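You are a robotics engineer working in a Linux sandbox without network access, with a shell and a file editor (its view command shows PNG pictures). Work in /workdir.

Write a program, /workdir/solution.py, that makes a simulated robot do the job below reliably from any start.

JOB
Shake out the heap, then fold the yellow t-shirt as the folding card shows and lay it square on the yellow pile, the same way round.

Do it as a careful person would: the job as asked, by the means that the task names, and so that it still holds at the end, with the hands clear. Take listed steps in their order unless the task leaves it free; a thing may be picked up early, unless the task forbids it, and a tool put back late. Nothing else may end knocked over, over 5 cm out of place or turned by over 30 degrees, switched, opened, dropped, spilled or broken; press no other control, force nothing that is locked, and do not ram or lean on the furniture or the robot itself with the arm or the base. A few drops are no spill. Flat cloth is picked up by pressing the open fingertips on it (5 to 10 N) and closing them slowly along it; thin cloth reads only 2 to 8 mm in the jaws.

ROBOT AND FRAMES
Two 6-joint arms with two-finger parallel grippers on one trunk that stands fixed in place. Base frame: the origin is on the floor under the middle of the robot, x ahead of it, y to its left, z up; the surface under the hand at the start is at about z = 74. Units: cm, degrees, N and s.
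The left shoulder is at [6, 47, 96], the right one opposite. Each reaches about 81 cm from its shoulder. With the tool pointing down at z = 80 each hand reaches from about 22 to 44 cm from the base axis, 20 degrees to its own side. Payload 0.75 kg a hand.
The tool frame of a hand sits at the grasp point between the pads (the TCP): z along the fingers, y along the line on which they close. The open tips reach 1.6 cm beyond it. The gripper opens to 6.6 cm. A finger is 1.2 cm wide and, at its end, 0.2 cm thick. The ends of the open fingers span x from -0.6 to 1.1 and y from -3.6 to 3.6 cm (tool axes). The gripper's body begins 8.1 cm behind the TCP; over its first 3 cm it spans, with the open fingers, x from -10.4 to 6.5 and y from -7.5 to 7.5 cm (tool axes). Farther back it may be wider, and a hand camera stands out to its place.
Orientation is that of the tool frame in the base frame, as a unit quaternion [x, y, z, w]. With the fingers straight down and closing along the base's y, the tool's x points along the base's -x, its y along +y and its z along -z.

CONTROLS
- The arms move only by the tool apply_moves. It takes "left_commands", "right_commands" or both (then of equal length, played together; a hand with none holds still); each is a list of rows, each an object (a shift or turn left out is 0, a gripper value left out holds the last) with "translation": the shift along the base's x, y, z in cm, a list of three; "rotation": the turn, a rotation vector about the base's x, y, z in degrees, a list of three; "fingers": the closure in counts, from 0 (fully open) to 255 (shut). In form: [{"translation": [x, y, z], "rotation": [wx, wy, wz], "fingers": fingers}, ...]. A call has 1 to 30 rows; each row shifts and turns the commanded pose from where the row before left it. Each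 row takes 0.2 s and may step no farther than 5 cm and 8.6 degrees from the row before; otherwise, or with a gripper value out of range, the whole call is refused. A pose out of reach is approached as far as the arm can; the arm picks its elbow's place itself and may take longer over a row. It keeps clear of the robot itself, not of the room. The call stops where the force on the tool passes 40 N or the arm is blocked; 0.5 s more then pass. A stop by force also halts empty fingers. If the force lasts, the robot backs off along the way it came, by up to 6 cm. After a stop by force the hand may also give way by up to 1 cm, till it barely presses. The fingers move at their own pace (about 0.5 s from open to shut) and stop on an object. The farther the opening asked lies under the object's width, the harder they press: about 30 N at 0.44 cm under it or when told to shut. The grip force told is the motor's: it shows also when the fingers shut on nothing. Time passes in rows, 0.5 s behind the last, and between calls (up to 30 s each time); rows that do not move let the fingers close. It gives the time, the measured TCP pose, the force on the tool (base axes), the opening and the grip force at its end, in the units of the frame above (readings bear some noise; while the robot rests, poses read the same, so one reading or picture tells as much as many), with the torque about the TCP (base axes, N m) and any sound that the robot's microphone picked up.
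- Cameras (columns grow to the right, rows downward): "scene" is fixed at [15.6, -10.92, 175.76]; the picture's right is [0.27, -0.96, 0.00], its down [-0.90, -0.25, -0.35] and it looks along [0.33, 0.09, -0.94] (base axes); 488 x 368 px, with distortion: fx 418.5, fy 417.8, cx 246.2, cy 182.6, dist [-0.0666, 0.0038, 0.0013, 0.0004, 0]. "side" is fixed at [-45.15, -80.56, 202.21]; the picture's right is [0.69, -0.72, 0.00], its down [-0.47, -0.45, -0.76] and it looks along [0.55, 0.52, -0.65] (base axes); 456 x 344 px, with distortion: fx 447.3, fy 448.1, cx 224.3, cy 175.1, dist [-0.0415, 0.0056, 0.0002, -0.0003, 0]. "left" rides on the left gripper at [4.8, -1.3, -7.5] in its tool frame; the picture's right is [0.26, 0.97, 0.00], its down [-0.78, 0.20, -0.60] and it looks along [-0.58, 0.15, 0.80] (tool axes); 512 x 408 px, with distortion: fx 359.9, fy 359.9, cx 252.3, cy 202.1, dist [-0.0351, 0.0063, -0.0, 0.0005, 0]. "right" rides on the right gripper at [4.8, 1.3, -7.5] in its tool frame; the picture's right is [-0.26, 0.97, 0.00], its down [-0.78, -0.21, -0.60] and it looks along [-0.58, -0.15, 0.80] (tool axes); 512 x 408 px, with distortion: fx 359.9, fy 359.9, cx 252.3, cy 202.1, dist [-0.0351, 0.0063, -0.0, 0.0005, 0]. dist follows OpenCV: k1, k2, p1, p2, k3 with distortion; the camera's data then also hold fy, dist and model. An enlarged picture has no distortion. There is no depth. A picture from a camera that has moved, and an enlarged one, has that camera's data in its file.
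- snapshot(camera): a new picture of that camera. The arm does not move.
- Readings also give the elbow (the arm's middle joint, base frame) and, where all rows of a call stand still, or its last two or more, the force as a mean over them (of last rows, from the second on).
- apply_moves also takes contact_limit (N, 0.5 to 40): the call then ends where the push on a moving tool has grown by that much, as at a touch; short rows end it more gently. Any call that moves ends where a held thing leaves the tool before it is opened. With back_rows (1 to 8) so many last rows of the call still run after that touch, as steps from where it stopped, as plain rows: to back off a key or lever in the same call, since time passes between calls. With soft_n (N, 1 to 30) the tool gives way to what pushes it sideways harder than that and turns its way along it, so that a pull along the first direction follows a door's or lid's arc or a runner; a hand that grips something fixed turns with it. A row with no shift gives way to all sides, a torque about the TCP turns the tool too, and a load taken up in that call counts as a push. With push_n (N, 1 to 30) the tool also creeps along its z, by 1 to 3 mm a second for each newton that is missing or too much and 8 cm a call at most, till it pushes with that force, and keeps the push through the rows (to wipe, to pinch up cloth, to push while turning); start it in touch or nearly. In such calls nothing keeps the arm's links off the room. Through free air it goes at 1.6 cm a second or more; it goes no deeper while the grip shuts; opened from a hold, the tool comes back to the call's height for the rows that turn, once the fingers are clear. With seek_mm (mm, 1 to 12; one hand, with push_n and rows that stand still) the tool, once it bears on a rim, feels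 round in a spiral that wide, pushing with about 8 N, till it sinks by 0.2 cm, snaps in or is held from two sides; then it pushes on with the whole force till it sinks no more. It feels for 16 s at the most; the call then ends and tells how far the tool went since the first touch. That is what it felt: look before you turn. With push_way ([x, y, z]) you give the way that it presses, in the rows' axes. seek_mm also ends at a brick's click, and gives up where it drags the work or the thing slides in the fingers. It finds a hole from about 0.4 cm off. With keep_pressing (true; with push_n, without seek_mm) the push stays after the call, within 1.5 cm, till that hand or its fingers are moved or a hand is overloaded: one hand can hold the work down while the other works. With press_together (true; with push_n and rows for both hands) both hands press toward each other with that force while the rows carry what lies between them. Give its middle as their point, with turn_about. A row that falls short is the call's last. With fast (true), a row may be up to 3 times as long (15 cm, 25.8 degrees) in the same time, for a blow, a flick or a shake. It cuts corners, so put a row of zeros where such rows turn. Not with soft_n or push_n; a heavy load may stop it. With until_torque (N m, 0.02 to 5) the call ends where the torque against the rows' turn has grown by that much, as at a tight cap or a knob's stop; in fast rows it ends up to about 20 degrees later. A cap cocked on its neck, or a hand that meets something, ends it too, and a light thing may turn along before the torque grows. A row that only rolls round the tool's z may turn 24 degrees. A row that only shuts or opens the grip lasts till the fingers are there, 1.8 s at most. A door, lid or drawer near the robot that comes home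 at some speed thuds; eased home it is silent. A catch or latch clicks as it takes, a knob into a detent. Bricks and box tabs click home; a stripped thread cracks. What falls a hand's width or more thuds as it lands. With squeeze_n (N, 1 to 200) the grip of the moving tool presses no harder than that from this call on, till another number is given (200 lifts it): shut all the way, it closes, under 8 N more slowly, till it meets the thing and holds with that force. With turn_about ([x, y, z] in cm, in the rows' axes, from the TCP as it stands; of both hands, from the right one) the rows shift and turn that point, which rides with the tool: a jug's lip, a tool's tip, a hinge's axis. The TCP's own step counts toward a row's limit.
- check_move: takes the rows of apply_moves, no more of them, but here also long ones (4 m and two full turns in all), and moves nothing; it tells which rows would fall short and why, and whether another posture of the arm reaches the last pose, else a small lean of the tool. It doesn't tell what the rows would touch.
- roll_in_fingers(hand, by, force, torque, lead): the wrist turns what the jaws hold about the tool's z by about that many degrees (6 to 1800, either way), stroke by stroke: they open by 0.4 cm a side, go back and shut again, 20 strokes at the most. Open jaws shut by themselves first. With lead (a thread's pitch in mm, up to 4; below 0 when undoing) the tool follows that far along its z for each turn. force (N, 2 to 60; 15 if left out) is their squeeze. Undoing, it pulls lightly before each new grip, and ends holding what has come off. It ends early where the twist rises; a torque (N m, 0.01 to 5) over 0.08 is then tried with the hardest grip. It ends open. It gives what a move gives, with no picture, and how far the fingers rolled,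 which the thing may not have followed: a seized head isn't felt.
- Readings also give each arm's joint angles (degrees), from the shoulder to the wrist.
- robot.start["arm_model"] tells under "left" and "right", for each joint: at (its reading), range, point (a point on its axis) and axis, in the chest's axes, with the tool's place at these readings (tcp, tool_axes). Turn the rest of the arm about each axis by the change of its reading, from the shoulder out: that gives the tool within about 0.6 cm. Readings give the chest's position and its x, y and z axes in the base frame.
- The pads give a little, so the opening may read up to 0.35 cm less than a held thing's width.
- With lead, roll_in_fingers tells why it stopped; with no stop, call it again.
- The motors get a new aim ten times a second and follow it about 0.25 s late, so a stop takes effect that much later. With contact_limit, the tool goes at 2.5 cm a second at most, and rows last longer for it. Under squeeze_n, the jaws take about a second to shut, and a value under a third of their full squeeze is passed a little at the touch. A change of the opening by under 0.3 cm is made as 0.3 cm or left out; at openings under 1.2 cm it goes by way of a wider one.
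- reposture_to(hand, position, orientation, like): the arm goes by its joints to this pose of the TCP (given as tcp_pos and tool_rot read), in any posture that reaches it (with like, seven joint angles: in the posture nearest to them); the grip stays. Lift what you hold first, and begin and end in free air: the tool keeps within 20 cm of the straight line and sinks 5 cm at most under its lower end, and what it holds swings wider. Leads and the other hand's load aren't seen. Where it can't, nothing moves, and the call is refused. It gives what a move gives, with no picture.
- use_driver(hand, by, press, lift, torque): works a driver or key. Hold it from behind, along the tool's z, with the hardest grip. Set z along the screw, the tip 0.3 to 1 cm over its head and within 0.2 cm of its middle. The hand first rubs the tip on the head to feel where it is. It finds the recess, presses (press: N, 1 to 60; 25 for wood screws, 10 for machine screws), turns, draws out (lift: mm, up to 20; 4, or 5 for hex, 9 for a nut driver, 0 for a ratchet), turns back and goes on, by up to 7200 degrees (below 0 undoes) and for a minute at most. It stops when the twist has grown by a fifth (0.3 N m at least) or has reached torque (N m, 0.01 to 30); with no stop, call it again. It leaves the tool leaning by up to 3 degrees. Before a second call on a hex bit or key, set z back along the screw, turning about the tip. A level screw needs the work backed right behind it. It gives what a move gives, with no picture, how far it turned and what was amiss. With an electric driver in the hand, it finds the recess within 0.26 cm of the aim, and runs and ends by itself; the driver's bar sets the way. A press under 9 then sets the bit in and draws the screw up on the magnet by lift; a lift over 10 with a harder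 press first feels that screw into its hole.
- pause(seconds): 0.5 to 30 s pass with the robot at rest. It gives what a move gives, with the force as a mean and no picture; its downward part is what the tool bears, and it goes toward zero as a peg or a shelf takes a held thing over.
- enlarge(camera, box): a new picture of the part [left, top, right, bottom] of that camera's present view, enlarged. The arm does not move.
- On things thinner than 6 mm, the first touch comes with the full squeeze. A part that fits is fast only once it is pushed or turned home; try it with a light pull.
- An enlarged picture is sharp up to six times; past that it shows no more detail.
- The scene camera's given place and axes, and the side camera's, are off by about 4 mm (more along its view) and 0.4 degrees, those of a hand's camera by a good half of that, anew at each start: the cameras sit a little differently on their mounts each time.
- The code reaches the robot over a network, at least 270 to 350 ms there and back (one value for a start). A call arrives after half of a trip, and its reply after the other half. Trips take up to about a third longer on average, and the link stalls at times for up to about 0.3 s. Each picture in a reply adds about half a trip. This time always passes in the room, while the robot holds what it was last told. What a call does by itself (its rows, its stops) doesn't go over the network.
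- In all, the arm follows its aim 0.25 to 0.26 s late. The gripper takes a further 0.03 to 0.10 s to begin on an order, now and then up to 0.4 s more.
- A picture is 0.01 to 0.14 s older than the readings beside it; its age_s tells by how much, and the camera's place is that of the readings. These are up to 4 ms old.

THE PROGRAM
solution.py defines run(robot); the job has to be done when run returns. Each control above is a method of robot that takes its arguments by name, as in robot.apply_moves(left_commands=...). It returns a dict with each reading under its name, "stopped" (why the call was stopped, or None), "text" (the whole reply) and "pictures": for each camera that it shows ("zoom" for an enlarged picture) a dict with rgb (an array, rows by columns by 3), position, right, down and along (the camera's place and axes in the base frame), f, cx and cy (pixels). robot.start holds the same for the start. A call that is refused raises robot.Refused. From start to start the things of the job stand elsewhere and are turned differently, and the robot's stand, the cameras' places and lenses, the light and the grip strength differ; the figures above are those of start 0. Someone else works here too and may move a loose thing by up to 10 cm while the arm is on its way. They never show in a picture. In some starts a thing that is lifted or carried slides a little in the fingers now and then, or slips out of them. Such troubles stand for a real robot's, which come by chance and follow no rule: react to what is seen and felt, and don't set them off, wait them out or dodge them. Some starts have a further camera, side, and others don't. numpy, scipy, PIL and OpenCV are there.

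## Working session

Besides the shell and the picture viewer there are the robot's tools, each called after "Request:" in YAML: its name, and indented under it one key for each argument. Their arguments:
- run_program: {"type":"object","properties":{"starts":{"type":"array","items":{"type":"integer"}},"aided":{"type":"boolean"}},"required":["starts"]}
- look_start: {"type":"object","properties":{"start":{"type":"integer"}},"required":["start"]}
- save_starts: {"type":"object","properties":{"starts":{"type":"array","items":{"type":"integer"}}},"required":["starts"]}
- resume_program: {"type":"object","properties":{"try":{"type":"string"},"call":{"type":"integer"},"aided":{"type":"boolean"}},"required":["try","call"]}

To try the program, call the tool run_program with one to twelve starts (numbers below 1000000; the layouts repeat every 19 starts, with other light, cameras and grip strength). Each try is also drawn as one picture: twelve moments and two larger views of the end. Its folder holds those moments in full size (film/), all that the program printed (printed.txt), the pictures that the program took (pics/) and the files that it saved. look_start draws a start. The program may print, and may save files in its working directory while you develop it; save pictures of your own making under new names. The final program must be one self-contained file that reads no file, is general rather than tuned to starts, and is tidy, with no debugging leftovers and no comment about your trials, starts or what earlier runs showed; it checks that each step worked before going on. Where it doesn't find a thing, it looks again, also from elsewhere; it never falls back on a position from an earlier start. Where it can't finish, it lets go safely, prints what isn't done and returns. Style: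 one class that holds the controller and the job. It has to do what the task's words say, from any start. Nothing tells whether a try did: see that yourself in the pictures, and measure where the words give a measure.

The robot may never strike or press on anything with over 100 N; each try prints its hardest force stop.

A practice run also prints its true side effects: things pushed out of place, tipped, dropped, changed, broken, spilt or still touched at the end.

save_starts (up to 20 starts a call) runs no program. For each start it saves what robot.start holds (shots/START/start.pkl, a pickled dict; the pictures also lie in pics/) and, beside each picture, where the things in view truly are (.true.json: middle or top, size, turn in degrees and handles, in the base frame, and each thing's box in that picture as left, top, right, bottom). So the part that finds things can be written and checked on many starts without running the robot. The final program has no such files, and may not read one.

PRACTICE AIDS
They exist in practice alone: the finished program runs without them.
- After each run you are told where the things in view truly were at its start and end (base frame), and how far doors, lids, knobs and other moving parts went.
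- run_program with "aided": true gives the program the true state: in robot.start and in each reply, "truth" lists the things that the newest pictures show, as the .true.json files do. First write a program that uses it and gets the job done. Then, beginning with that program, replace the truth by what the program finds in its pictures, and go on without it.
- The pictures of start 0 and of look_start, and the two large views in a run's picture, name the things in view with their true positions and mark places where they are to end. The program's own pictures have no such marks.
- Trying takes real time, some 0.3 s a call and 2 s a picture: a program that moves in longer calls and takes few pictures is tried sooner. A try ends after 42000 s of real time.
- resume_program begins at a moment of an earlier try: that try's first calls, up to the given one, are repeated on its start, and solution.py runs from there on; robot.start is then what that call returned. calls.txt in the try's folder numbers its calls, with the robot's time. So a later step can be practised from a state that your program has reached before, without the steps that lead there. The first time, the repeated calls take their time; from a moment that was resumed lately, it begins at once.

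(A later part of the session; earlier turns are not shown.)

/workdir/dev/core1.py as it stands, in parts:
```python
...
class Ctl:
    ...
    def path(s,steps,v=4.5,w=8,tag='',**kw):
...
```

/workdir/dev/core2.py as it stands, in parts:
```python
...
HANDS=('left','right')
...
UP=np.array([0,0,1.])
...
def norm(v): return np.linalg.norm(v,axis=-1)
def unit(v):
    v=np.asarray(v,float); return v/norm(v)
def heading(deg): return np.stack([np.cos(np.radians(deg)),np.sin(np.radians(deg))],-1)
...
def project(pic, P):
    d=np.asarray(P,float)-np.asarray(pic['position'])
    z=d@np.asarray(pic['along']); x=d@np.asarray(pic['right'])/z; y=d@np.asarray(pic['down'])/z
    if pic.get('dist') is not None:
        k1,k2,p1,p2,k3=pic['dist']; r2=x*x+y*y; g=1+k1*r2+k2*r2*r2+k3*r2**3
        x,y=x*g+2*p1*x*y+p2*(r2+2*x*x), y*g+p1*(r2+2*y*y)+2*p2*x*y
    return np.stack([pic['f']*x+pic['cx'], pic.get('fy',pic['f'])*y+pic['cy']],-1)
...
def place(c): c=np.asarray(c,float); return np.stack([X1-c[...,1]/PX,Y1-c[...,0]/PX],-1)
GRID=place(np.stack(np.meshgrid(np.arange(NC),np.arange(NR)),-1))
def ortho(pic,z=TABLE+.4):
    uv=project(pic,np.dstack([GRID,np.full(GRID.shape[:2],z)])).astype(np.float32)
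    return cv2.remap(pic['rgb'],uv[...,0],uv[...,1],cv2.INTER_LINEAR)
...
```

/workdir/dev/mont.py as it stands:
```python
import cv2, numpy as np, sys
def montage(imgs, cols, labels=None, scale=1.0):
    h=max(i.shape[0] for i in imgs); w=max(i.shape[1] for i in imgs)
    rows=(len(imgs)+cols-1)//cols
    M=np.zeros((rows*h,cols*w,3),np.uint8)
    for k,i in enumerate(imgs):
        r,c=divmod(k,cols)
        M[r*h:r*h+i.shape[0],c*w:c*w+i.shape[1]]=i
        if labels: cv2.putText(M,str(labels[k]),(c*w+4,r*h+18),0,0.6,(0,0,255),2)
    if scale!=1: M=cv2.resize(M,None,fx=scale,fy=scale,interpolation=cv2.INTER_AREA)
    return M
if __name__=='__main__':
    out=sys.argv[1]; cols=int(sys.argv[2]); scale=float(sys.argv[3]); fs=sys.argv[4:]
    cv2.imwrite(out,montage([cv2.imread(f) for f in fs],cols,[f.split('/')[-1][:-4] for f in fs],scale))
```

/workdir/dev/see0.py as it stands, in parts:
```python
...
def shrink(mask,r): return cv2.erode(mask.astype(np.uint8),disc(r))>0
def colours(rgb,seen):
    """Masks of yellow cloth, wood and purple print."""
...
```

```bash
cd /workdir; cat > tmp/cal.py <<'E'
import sys; sys.path.insert(0,'dev')
import pickle, numpy as np, cv2
from mont import montage
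exec(open('dev/core2.py').read().split('class Ctl')[0])
def find_tip(p,tip,R,draw=None):
    """pixel of the shut fingers' end in an enlarged picture"""
    red,green,blue=np.moveaxis(cv2.GaussianBlur(p['rgb'].astype(np.float32),(0,0),1.5)+2,-1,0)
    warm=(red-blue)/(red+blue)
    t=cv2.threshold(np.clip(warm*600,0,255).astype(np.uint8),0,1,cv2.THRESH_OTSU)
    grey=warm<min(max(t[0]/600*.8,.06),.14)
    grey=ndimage.binary_opening(grey,iterations=2)
    lab,n=ndimage.label(grey)
    if not n: return None
    u0,u1,u2=project(p,[tip,tip-R.apply(UP),tip+R.apply([1,0,0])])
    A=np.stack([u0-u1,u2-u0],-1)
    v,u=np.nonzero(lab==1+np.bincount(lab.ravel())[1:].argmax()); P=np.stack([u,v],-1)
    c=np.linalg.solve(A,(P-u0).T).T
    a=P[np.argsort(c[:,0]+.6*c[:,1])[-8:]].mean(0); b=P[np.argsort(c[:,0]-.6*c[:,1])[-8:]].mean(0)
    wid=np.linalg.solve(A,a-b)
    if draw is not None:
        im=p['rgb'][:,:,::-1].copy()
        for q in(a,b): cv2.circle(im,tuple(int(x) for x in q),5,(0,255,0),2)
        cv2.drawMarker(im,tuple(int(x) for x in u0),(0,0,255),0,20,2); draw.append(im)
    return (a+b)/2,wid
def back(p,uv,z):
    d=np.array(p['along'])+np.array(p['right'])*(uv[0]-p['cx'])/p['f']+np.array(p['down'])*(uv[1]-p['cy'])/p['f']
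    return np.array(p['position'])+d*(z-p['position'][2])/d[2]
if __name__=='__main__':
    D={}
    for s in (0,1,3,4,5,9,11,12,14,16,17,26):
        out,zs,truth,model=pickle.load(open(f'runs/010_start{s}/cal.pkl','rb')); dr=[] if s==11 else None; L=[]
        for o in out:
            if o['kind']=='hand': continue
            uv,wid=find_tip(o['pic'],o['tip'],Rot.from_quat(o['quat']),dr)
            L.append(dict(h=o['h'],kind=o['kind'],tip=o['tip'],q=o['q'],quat=o['quat'],wid=wid,seen=back(o['pic'],uv,o['tip'][2]),cam=np.array(o['pic']['position']),cmd=o['cmd']))
        D[s]=(L,model)
        w=np.array([l['wid'] for l in L]); ok=(abs(w[:,1]-1.15)<.3)&(abs(w[:,0])<.45)
        print(s,'ok',ok.sum(),len(ok),np.round(np.median(w,0),2),end=' ')
        for h in HANDS:
            e=np.array([(l['seen']-l['tip'])[:2] for l,k in zip(L,ok) if k and l['h']==h and l['kind']=='tip']); print(h,np.round(e.mean(0),2),np.round(e.std(0),2),end=' ')
        print()
        if s in(11,17):
            for i in range(0,len(L)):
                if L[i]['kind']=='tip' and i+1<len(L) and L[i+1]['kind']=='back': print('   ',L[i]['h'],' '.join(str(np.round((l['seen']-l['tip'])[:2],1)) for l in L[i:i+9]))
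        if dr: cv2.imwrite('tmp/b.png',montage(dr[:10]+dr[54:64]+dr[72:82],10,None,.35))
    pickle.dump(D,open('tmp/tips.pkl','wb'))
E
python tmp/cal.py
```

```text
0 ok 10 108 [0.03 0.84] left [0.32 0.24] [0.11 0.15] right [ 0.89 -0.32] [0.19 0.18] 
1 ok 13 108 [-0.01  0.83] left [1.36 0.65] [0.3 0.2] right [ 0.85 -1.05] [0.38 0.25] 
3 ok 18 108 [0.03 0.82] left [-0.18  0.15] [0.12 0.1 ] right [-0.48 -0.35] [0.26 0.26] 
4 ok 11 108 [-0.04  2.37] left [-0.38 -1.15] [0. 0.] right [-1.12 -0.73] [0.35 0.24] 
5 ok 13 108 [-0.02  0.84] left [-0.22  2.43] [0. 0.] right [-0.66  2.16] [0.14 0.06] 
9 ok 23 108 [0.   2.27] left [-0.64 -0.16] [0. 0.] right [-0.79 -0.84] [0.26 0.5 ] 
11 ok 16 108 [0.06 5.94] left [1.84 1.36] [0.35 0.55] right [-0.53 -0.01] [0.26 0.28] 
    left [-2.   2.9] [-2.1  2.7] [-2.1  2.9] [-2.   2.8] [-2.1  2.8] [-2.1  2.7] [-2.1  3.1] [-2.  3.] [-2.1  2.9]
    left [ 0.5 -0.1] [-0.   2.9] [ 0.5 -0.1] [ 0.5 -0.1] [0.4 0.6] [0.2 1.7] [ 0.5 -0.1] [ 0.5 -0.1] [ 0.5 -0.1]
    left [-2.   1.2] [-2.   1.3] [-2.   1.3] [-2.   1.5] [-2.   1.4] [-2.   1.3] [-2.   1.7] [-2.   1.5] [-2.   1.5]
    right [1.6 1.4] [1.7 1.4] [1.6 1.4] [1.7 1.4] [1.6 1.4] [1.6 1.4] [1.7 1.4] [1.7 1.4] [1.7 1.4]
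    right [2.6 1.4] [2.7 1.4] [2.7 1.4] [2.7 1.4] [2.7 1.4] [2.7 1.4] [2.7 1.4] [2.7 1.4] [2.7 1.4]
    right [-0.5 -0.4] [-0.5 -0.4] [-0.5 -0.4] [-0.5 -0.4] [-0.5 -0.4] [-0.5 -0.4] [-0.5 -0.4] [-0.5 -0.4] [-0.5 -0.4]
12 ok 22 108 [0.01 0.9 ] left nan nan right [-0.13 -0.56] [0.18 0.14] 
14 ok 11 108 [0.01 2.8 ] left [0.43 0.61] [0.28 0.56] right [0.98 0.38] [0. 0.] 
16 ok 37 108 [-0.01  0.9 ] left [ 0.05 -0.  ] [0.08 0.16] right [ 0.75 -0.61] [0.12 0.13] 
17 ok 6 108 [0.02 0.87] left [0.42 1.08] [0.09 0.02] right [-0.19  0.4 ] [0.45 0.09] 
    left [0.1 0.9] [0.1 0.9] [0.1 0.9] [0.1 0.9] [0.1 0.9] [0.1 0.9] [0.1 0.9] [0.2 0.9] [0.1 0.9]
    left [-1.3  3.7] [-1.4  3.7] [-1.3  3.7] [-0.5  2.6] [-0.1  2. ] [-0.1  1.8] [-0.3  2.5] [-0.3  2.4] [-0.7  2.8]
    left [0.4 1.4] [0.4 1.4] [0.4 1.4] [0.4 1.4] [0.5 1.4] [0.4 1.4] [0.4 1.4] [0.4 1.4] [0.4 1.4]
    right [2.4 1. ] [2.6 1.3] [2.5 1.4] [2.5 1.3] [2.2 1. ] [2.5 1.6] [2.3 1. ] [2.2 1. ] [2.3 1. ]
    right [-2.1 -1.8] [-2.1 -1.9] [-2.1 -1.9] [-2.1 -1.9] [-2.6 -1.9] [-2.1 -1.9] [-2.  -1.9] [-2.2 -1.9] [-2.8 -2. ]
    right [-0.9  0.5] [-0.9  0.5] [-0.8  0.5] [-0.9  0.6] [-0.9  0.5] [-0.9  0.5] [-0.9  0.5] [-0.9  0.5] [-0.8  0.5]
26 ok 36 108 [0.01 0.92] left [ 0.09 -0.29] [0.07 0.11] right [-0.29 -0.14] [0.12 0.24] /workdir/tmp/cal.py:40: RuntimeWarning: Mean of empty slice.
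  e=np.array([(l['seen']-l['tip'])[:2] for l,k in zip(L,ok) if k and l['h']==h and l['kind']=='tip']); print(h,np.round(e.mean(0),2),np.round(e.std(0),2),end=' ')
numpy/_core/_methods.py:144: RuntimeWarning: invalid value encountered in scalar divide
  ret = ret.dtype.type(ret / rcount)
numpy/_core/_methods.py:222: RuntimeWarning: Degrees of freedom <= 0 for slice
  ret = _var(a, axis=axis, dtype=dtype, out=out, ddof=ddof,
numpy/_core/_methods.py:180: RuntimeWarning: invalid value encountered in divide
  arrmean = um.true_divide(arrmean, div, out=arrmean,
numpy/_core/_methods.py:214: RuntimeWarning: invalid value encountered in scalar divide
  ret = ret.dtype.type(ret / rcount)
```

View /workdir/tmp/b.png

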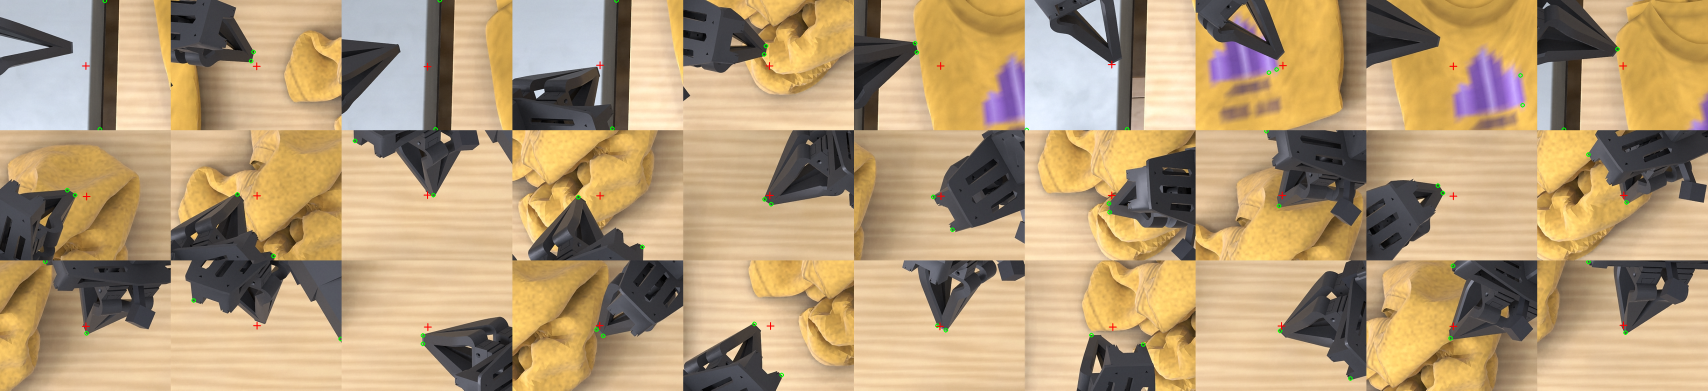

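```bash
cd /workdir; cat > tmp/cal.py <<'E'
import sys; sys.path.insert(0,'dev')
import pickle, numpy as np, cv2
from mont import montage
exec(open('dev/core2.py').read().split('class Ctl')[0])
def back(p,uv,z):
    d=np.array(p['along'])+np.array(p['right'])*(uv[0]-p['cx'])/p['f']+np.array(p['down'])*(uv[1]-p['cy'])/p['f']
    return np.array(p['position'])+d*(z-p['position'][2])/d[2]
def find_tip(p,tip,R,draw=None):
    red,green,blue=np.moveaxis(cv2.GaussianBlur(p['rgb'].astype(np.float32),(0,0),1.5)+2,-1,0)
    warm=(red-blue)/(red+blue); ground=np.percentile(red,80)
    grey=(warm<.15)&(red<.68*ground)&(blue<1.25*green)
    grey=ndimage.binary_opening(grey,iterations=2)
    lab,n=ndimage.label(grey)
    if not n: return None
    u0,u1,u2=project(p,[tip,tip-R.apply(UP),tip+R.apply([1,0,0])])
    A=np.stack([u0-u1,u2-u0],-1)
    v,u=np.nonzero(lab==1+np.bincount(lab.ravel())[1:].argmax()); P=np.stack([u,v],-1)
    c=np.linalg.solve(A,(P-u0).T).T; end=np.sort(c[:,0])[-min(10,len(c))]
    side=c[(c[:,0]>end-.35)&(c[:,0]<end-.2),1]
    if len(side)<5: return None
    lo,hi=side.min(),side.max(); uv=u0+A@[end,(lo+hi)/2]
    if draw is not None:
        im=p['rgb'][:,:,::-1].copy()
        cv2.circle(im,tuple(int(x) for x in uv),6,(0,255,0),3); cv2.putText(im,f'{hi-lo:.2f}',(10,60),0,2,(0,0,255),3)
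        cv2.drawMarker(im,tuple(int(x) for x in u0),(0,0,255),0,20,2); draw.append(im)
    return uv,hi-lo
if __name__=='__main__':
    D={}
    for s in (0,1,3,4,5,9,11,12,14,16,17,26):
        out,zs,truth,model=pickle.load(open(f'runs/010_start{s}/cal.pkl','rb')); dr=[] if s==11 else None; L=[]
        for o in out:
            if o['kind']!='tip': continue
            f=find_tip(o['pic'],o['tip'],Rot.from_quat(o['quat']),dr)
            if f is None: continue
            uv,wid=f; cam=np.array(o['pic']['position']); v=Rot.from_quat(o['quat']).inv().apply(unit(cam-o['tip']))
            L.append(dict(h=o['h'],tip=o['tip'],q=o['q'],quat=o['quat'],wid=wid,seen=back(o['pic'],uv,o['tip'][2]),cam=cam,cmd=o['cmd'],v=v))
        L=[l for l in L if 1.1<l['wid']<1.75 and norm(l['seen']-l['tip'])<4.2]
        D[s]=(L,model)
        print(s,len(L),end=' ')
        for h in HANDS:
            e=np.array([(l['seen']-l['tip'])[:2] for l in L if l['h']==h]); print(h,len(e),np.round(e.mean(0),2),np.round(e.std(0),2),end=' ')
        print()
        if dr: cv2.imwrite('tmp/b.png',montage(dr[:10]+dr[30:50],10,None,.35))
    pickle.dump(D,open('tmp/tips.pkl','wb'))
E
python tmp/cal.py
cat > tmp/fit.py <<'E'
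import pickle,numpy as np
exec(open('dev/core2.py').read().split('class Ctl')[0])
D=pickle.load(open('tmp/tips.pkl','rb')); J=[0,1,3,4,5,6]
def axes(m,q):
    R=Rot.identity(); t=np.zeros(3); out=[]
    for j in J:
        a=R.apply(m['axis'][j]); p=R.apply(m['point'][j])+t; out.append((a,p+[0,0,96]))
        S=Rot.from_rotvec(a*(q[j]-m['at'][j]),degrees=True); R=S*R; t=S.apply(t-p)+p
    return out
def design(l,model,sag):
    ax=axes(model[l['h']],l['q']); ray=l['tip']-l['cam']; P=np.array([[1,0,-ray[0]/ray[2]],[0,1,-ray[1]/ray[2]]])
    Jt=np.array([np.cross(a,l['tip']-p) for a,p in ax]).T*np.pi/180
    d=Rot.from_quat(l['quat']).apply(UP); com=l['tip']-12*d
    tq=np.array([a@np.cross(com-p,-UP) for a,p in ax])
    A=np.zeros((3,12+6+4)); k=HANDS.index(l['h'])*6; A[:,k:k+6]=Jt
    A[:,12:15]=np.eye(3); A[:,15:18]=np.array([np.cross(e,ray) for e in np.eye(3)]).T*np.pi/180
    A[:,18:22]=(Jt*tq)[:,1:5]/np.array([40,25,10,10])
    return P@A
for sag in(0,1):
  print('sag',sag)
  for s,(L,model) in D.items():
    A=np.array([design(l,model,sag) for l in L]); b=np.array([(l['seen']-l['tip'])[:2] for l in L])
    sig=np.r_[[1.5]*12,[.4]*3,[.4]*3,[1.5*sag+1e-6]*4]; w=np.ones(len(L))
    for it in range(6):
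        Aw=(A*w[:,None,None]).reshape(-1,22)*sig/.1; x=sig*np.linalg.solve(Aw.T@Aw+np.eye(22),Aw.T@(b*w[:,None]).ravel()/.1)
        r=norm(A@x-b); w=1/np.sqrt(1+(r/.25)**2)
    print(s,'res med %.2f p90 %.2f'%(np.median(r),np.percentile(r,90)),np.round(x[:6],1),np.round(x[6:12],1),np.round(x[12:18],1),np.round(x[18:],1) if sag else '')
E
python tmp/fit.py
```

```text
0 31 left 14 [0.31 0.25] [0.12 0.24] right 17 [ 0.85 -0.26] [0.2  0.19] 
1 20 left 13 [1.36 0.56] [0.31 0.16] right 7 [ 0.78 -0.95] [0.34 0.23] 
3 45 left 16 [-0.34  0.28] [0.27 0.35] right 29 [-0.61 -0.32] [0.39 0.24] 
4 15 left 3 [-0.21 -0.47] [0.22 0.91] right 12 [-0.82 -0.63] [0.76 0.44] 
5 42 left 14 [-0.65  1.94] [0.28 0.3 ] right 28 [-0.64  2.2 ] [0.13 0.15] 
9 22 left 6 [-0.64 -0.25] [0.05 0.18] right 16 [-0.76 -0.84] [0.25 0.45] 
11 36 left 18 [1.51 0.89] [0.54 0.7 ] right 18 [-0.42  0.5 ] [0.52 0.6 ] 
12 38 left 12 [-0.37  0.47] [0.16 0.15] right 26 [-0.19 -0.44] [0.21 0.27] 
14 11 left 5 [0.36 1.05] [0.12 0.5 ] right 6 [-0.19  0.08] [1.5  0.46] 
16 51 left 21 [0.1  0.01] [0.09 0.11] right 30 [ 0.5  -0.52] [0.67 0.23] 
17 12 left 7 [0.25 1.44] [0.14 0.29] right 5 [-1.01  0.8 ] [0.33 0.25] 
26 43 left 23 [-0.12 -0.1 ] [0.41 0.29] right 20 [-0.21  0.05] [0.15 0.86] 
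sag 0
0 res med 0.09 p90 0.19 [-0.3  0.1  0.8  0.9 -0.9 -0. ] [-1.2  0.7 -0.1  2.1  0.4  0. ] [-0.1  0.   0.4 -0.1 -0.2  0.2] 
1 res med 0.09 p90 0.15 [-1.7 -0.5 -0.3  2.7  2.  -0. ] [-0.5 -2.  -0.4  1.   0.4  0. ] [ 0.   0.2  0.4  0.  -0.2 -0.8] 
3 res med 0.11 p90 0.19 [-0.9  0.3  0.8  3.1 -0.9 -0. ] [-2.   0.8  0.4  3.8  1.7 -0.1] [-0.5  0.1  0.7  0.   0.3  0.2] 
4 res med 0.11 p90 0.29 [ 1.3 -2.1  0.1 -4.5  2.4 -0. ] [ 1.6  0.1  0.2 -3.9  0.6 -0. ] [ 0.2  0.1  0.1 -0.2 -0.2 -0.8] 
5 res med 0.09 p90 0.13 [ 0.7 -0.3  0.7 -2.5 -0.1 -0.1] [ 0.6  0.4  0.  -0.7  0.1 -0. ] [ 0.   0.6 -0.3  0.7 -0.1 -0.2] 
9 res med 0.08 p90 0.10 [ 0.6 -0.   0.9  0.1  0.1  0. ] [-0.2  0.   0.7 -1.2  2.6 -0. ] [ 0.  -0.   0.2 -0.1 -0.1  0.2] 
11 res med 0.12 p90 0.23 [-2.5 -0.6  0.6  6.4 -1.4 -0. ] [ 1.2  0.4 -0.4 -3.8 -1.   0. ] [ 0.1  0.4  0.3 -0.1  0.3  0. ] 
12 res med 0.09 p90 0.14 [ 0.1 -0.   0.3  0.2 -0.6 -0. ] [-1.  -0.8  0.6  1.6  2.2 -0. ] [-0.4  0.2  0.8  0.   0.2  0.7] 
14 res med 0.14 p90 1.15 [-1.5 -0.5  1.4  1.2  0.2  0. ] [ 0.2 -0.9  0.5  0.5 -2.9 -0. ] [-0.1  0.2  0.  -0.1  0.1 -0.5] 
16 res med 0.11 p90 0.18 [ 0.4  0.2  0.3 -0.8 -0.1  0. ] [-0.8  0.4  0.1  1.4  1.2 -0. ] [-0.  -0.   0.7 -0.1 -0.3  0.2] 
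17 res med 0.08 p90 0.15 [-0.6 -0.8  0.6  1.  -0.8  0. ] [ 1.   0.1 -0.5 -2.6  0.9 -0. ] [-0.1  0.2  0.2  0.4  0.1 -0.1] 
26 res med 0.09 p90 0.16 [ 0.8 -0.3  0.4 -2.3  0.7  0. ] [ 0.1  0.  -0.  -0.4  1.4 -0. ] [-0.1  0.1 -0.1 -0.1  0.   0.4] 
sag 1
0 res med 0.08 p90 0.17 [-0.3 -0.6  0.6  0.1 -1.1 -0. ] [-1.3  0.2 -0.4  1.5  0.6 -0. ] [-0.1  0.1  0.1 -0.1 -0.2  0.2] [ 0.2  0.2 -1.2  0.4]
1 res med 0.09 p90 0.15 [-1.8 -0.5  0.3  2.2  2.1 -0. ] [-0.7 -1.7 -0.1  0.6  0.7  0. ] [-0.   0.2  0.4  0.  -0.2 -0.9] [ 0.3 -0.7 -1.1  0.1]
3 res med 0.10 p90 0.18 [-0.9 -0.7  0.2  3.  -1.3 -0.1] [-1.9 -0.3 -0.3  3.8  1.6 -0.1] [-0.4  0.1  0.5  0.1  0.4  0.2] [ 0.4  0.7  0.2 -0.2]
4 res med 0.09 p90 0.24 [ 1.4 -1.9 -0.3 -4.   2.8 -0. ] [ 1.8  0.7 -0.1 -3.3  0.2 -0. ] [ 0.2  0.1  0.3 -0.2 -0.2 -0.8] [-0.5  0.3  1.6 -0.8]
5 res med 0.08 p90 0.13 [ 0.7 -0.1  1.  -2.4  0.  -0. ] [ 0.7  0.6  0.3 -0.6  0.1 -0. ] [ 0.   0.6 -0.2  0.7 -0.1 -0.2] [-0.1 -0.2  0.3  0.3]
9 res med 0.06 p90 0.10 [ 0.7 -0.1  0.3  0.2 -0.6  0. ] [-0.2  0.1 -0.2 -1.   2.4 -0. ] [ 0.1  0.   0.2 -0.  -0.1  0.1] [-0.2  0.9  0.5 -0.5]
11 res med 0.09 p90 0.19 [-2.3 -0.5  0.1  6.4 -1.7 -0.1] [ 1.1 -0.3 -0.5 -3.8 -0.8 -0. ] [ 0.   0.5  0.2 -0.1  0.2  0.1] [-0.1  0.5  0.7  0.7]
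12 res med 0.08 p90 0.14 [ 0.1 -0.7  0.2 -0.  -1.  -0. ] [-1.  -1.2  0.2  1.5  2.1 -0. ] [-0.3  0.2  0.7  0.1  0.2  0.6] [ 0.2  0.4 -0.3 -0.2]
14 res med 0.10 p90 0.99 [-1.6  0.2  0.7  0.4 -0.2  0. ] [-0.3 -0.7 -0.4  0.7 -1.6 -0. ] [-0.   0.2  0.  -0.   0.1 -0.5] [-0.4  1.5 -1.5  2.2]
16 res med 0.10 p90 0.20 [ 0.4 -0.5  0.2 -0.7 -0.2  0. ] [-0.7 -0.2 -0.1  1.5  1.1 -0. ] [ 0.1 -0.   0.6 -0.  -0.2  0.2] [0.2 0.2 0.4 0.2]
17 res med 0.07 p90 0.14 [-0.6 -0.6  0.4  0.5 -0.7 -0. ] [ 1.   0.2 -0.5 -2.9  1.  -0. ] [-0.1  0.2  0.2  0.4  0.2 -0.1] [-0.2  0.1 -0.4  0.7]
26 res med 0.09 p90 0.15 [ 0.7  0.5  0.6 -2.3  0.7  0. ] [ 0.2  0.7  0.1 -0.3  1.4 -0. ] [-0.   0.2 -0.  -0.2  0.   0.4] [-0.4 -0.2  0.3  0.1]
```

```bash
cd /workdir; cat > tmp/a.py <<'E'
import sys; sys.path.insert(0,'dev')
import pickle, numpy as np, cv2, glob,re
from geo import load_pic
exec(open('dev/core2.py').read().split('class Ctl')[0]); exec(open('dev/see0.py').read())
D=pickle.load(open('tmp/d008.pkl','rb'))
for s in (26,17,1):
    p,T,tips=D['side',s]; im=ortho(p); c,w,pu=colours(im,shrink(im.sum(-1)>0,.6))
    K=max(cv2.findContours(c.astype(np.uint8),cv2.RETR_EXTERNAL,cv2.CHAIN_APPROX_NONE)[0],key=len)
    P=place(cv2.approxPolyDP(K,2.2,True)[:,0]); print(s,np.round(P[P[:,0]>30],1).tolist())
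print('d0',[ (s,round(norm(np.array(T[0])-tips['right']),1)) for (k,s),(p,T,tips) in D.items() if k=='line'])
for s in (0,1,3,4,5,9,11,12,14,16,17,26):
    out,zs,truth,model=pickle.load(open(f'runs/010_start{s}/cal.pkl','rb'))
    t=[t for t in truth if t['name']=='folded yellow t-shirt'][0]; p=zs[0]
    im=ortho(p,78.1); c,w,pu=colours(im,shrink(im.sum(-1)>0,.6))
    a=heading(t['yaw']+90); n=heading(t['yaw']+180); L=(GRID-t['centre'][:2])@np.array([a,n]).T
    near=(abs(L)<9).all(-1); Q=L[pu&near]; m=ndimage.binary_fill_holes(c|pu)&(abs(L)<15).all(-1)
    A=L[m&(abs(L[...,1])<6)][:,0]; N=L[m&(abs(L[...,0])<6)][:,1]
    print(s,'print',np.round(Q.mean(0),2),'area',len(Q)/25,'rel: along',np.round(np.percentile(A,[.8,99.2])-Q.mean(0)[0],1),'across',np.round(np.percentile(N,[.8,99.2])-Q.mean(0)[1],1),'cam',np.round((np.array(p['position'][:2])-t['centre'][:2])@np.array([a,n]).T/(p['position'][2]-78),2),t['size'] if s==0 else '')
T=pickle.load(open('tmp/tips.pkl','rb'))
V=np.array([l['v'] for s in T for l in T[s][0]]); 
A=np.array([Rot.from_quat(o['quat']).inv().apply(unit(np.array(o['pic']['position'])-o['tip'])) for s in T for o in pickle.load(open(f'runs/010_start{s}/cal.pkl','rb'))[0] if o['kind']=='tip'])
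bx=[-.8,-.4,-.2,0,.2,.4,.8]; by=[.45,.6,.7,.8,1]
print(np.histogram2d(V[:,0],abs(V[:,1]),[bx,by])[0].astype(int).tolist()); print(np.histogram2d(A[:,0],abs(A[:,1]),[bx,by])[0].astype(int).tolist())
E
python tmp/a.py
```

```text
26 [[65.6, -26.6], [69.0, -23.2], [70.4, -20.6], [65.4, -13.8], [62.6, -14.8], [61.6, -14.0], [59.2, 13.2], [38.8, 13.0], [34.2, 13.6], [33.8, 12.6], [34.4, 10.4], [36.2, 10.0], [38.0, 11.2], [42.2, 10.6], [42.8, 9.0], [43.2, 9.4], [43.0, 6.8], [42.0, 5.4], [40.4, 5.2], [41.0, 4.8], [39.0, 4.8], [37.0, 6.4], [34.4, 7.0], [33.0, 5.4], [31.8, 1.4], [36.2, -31.8], [38.0, -33.4], [39.0, -33.0], [39.2, -33.6], [41.2, -31.8], [44.6, -31.4], [47.4, -32.0], [50.2, -34.2], [51.2, -33.0], [59.2, -30.2]]
17 [[52.2, 10.2], [43.2, 7.8], [43.2, 3.8], [42.4, 2.8], [39.4, 2.4], [36.4, 3.4], [35.2, 3.0], [34.0, 1.8], [33.6, -2.6], [32.6, -4.2], [33.6, -30.2], [34.6, -33.2], [34.4, -35.2], [31.4, -36.8], [44.4, -39.0], [46.4, -37.4], [50.2, -36.0], [53.6, -35.8], [55.6, -36.4], [66.2, -27.2], [68.6, -24.2], [70.6, -20.0], [71.0, -17.0], [67.0, -14.6], [64.6, -14.0], [62.6, -16.0], [62.0, -15.8], [58.2, -3.6]]
1 [[73.0, -29.8], [73.0, -28.8], [66.0, -22.6], [65.0, -22.4], [63.0, -24.4], [61.8, -24.0], [58.8, -10.2], [55.8, -1.0], [54.2, 1.8], [35.4, 0.0], [35.2, -0.8], [36.8, -2.8], [39.4, -2.4], [43.8, -4.4], [42.6, -8.6], [39.4, -8.6], [35.8, -6.2], [32.4, -8.2], [30.2, -11.4], [30.4, -32.8], [31.6, -33.8], [31.4, -38.0], [34.6, -42.6], [36.0, -44.4], [43.8, -46.0], [46.2, -44.2], [50.8, -43.6], [55.0, -45.4], [56.0, -43.8], [63.2, -39.4], [69.8, -34.0]]
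d0 [(0, np.float64(49.9)), (1, np.float64(44.1)), (3, np.float64(33.6)), (4, np.float64(43.2)), (5, np.float64(42.6)), (9, np.float64(48.9)), (11, np.float64(48.8)), (12, np.float64(43.0)), (14, np.float64(44.3)), (16, np.float64(50.8)), (17, np.float64(44.9)), (26, np.float64(43.3))]
0 print [-2.73  0.22] area 29.4 rel: along [-8.6 13.9] across [-10.8   9.3] cam [-0.29 -0.34] [21.5, 24.4, 2.1]
1 print [-2.78  0.45] area 29.56 rel: along [-8.7 14.1] across [-14.6   9.6] cam [-0.27 -0.05] 
3 print [-4.2   0.43] area 28.8 rel: along [-8.6 13.8] across [-10.7   9.4] cam [-0.3  -0.17] 
4 print [-2.96 -0.21] area 27.96 rel: along [-8.4 13.9] across [-10.9  14.8] cam [-0.29 -0.36] 
5 print [-3.3   2.22] area 28.92 rel: along [-8.7 13.7] across [-10.8   9.4] cam [-0.35 -0.3 ] 
9 print [-3.56  0.06] area 28.72 rel: along [-8.7 13.9] across [-10.7   9.5] cam [-0.34 -0.08] 
11 print [-2.73  0.09] area 30.68 rel: along [-8.4 14.1] across [-10.8   9.4] cam [-0.16 -0.32] 
12 print [-3.76  0.78] area 29.56 rel: along [-8.6 14.2] across [-10.8   9.4] cam [-0.28 -0.23] 
14 print [-2.52  0.81] area 28.56 rel: along [-8.5 14. ] across [-15.5   9.3] cam [-0.24 -0.38] 
16 print [-2.5   0.18] area 29.56 rel: along [-8.6 14. ] across [-14.9   9.3] cam [-0.28 -0.25] 
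17 print [-3.24  1.21] area 28.48 rel: along [-8.6 14.2] across [-11.    9.4] cam [-0.16 -0.37] 
26 print [-3.29  0.44] area 29.24 rel: along [-8.6 14.1] across [-10.6   9.6] cam [-0.16 -0.07] 
[[18, 27, 20, 23], [0, 23, 19, 20], [0, 11, 8, 19], [0, 6, 11, 20], [1, 8, 11, 32], [28, 32, 24, 5]]
[[51, 40, 27, 26], [6, 47, 34, 28], [0, 16, 18, 33], [0, 17, 36, 50], [5, 28, 33, 59], [78, 44, 34, 7]]
```

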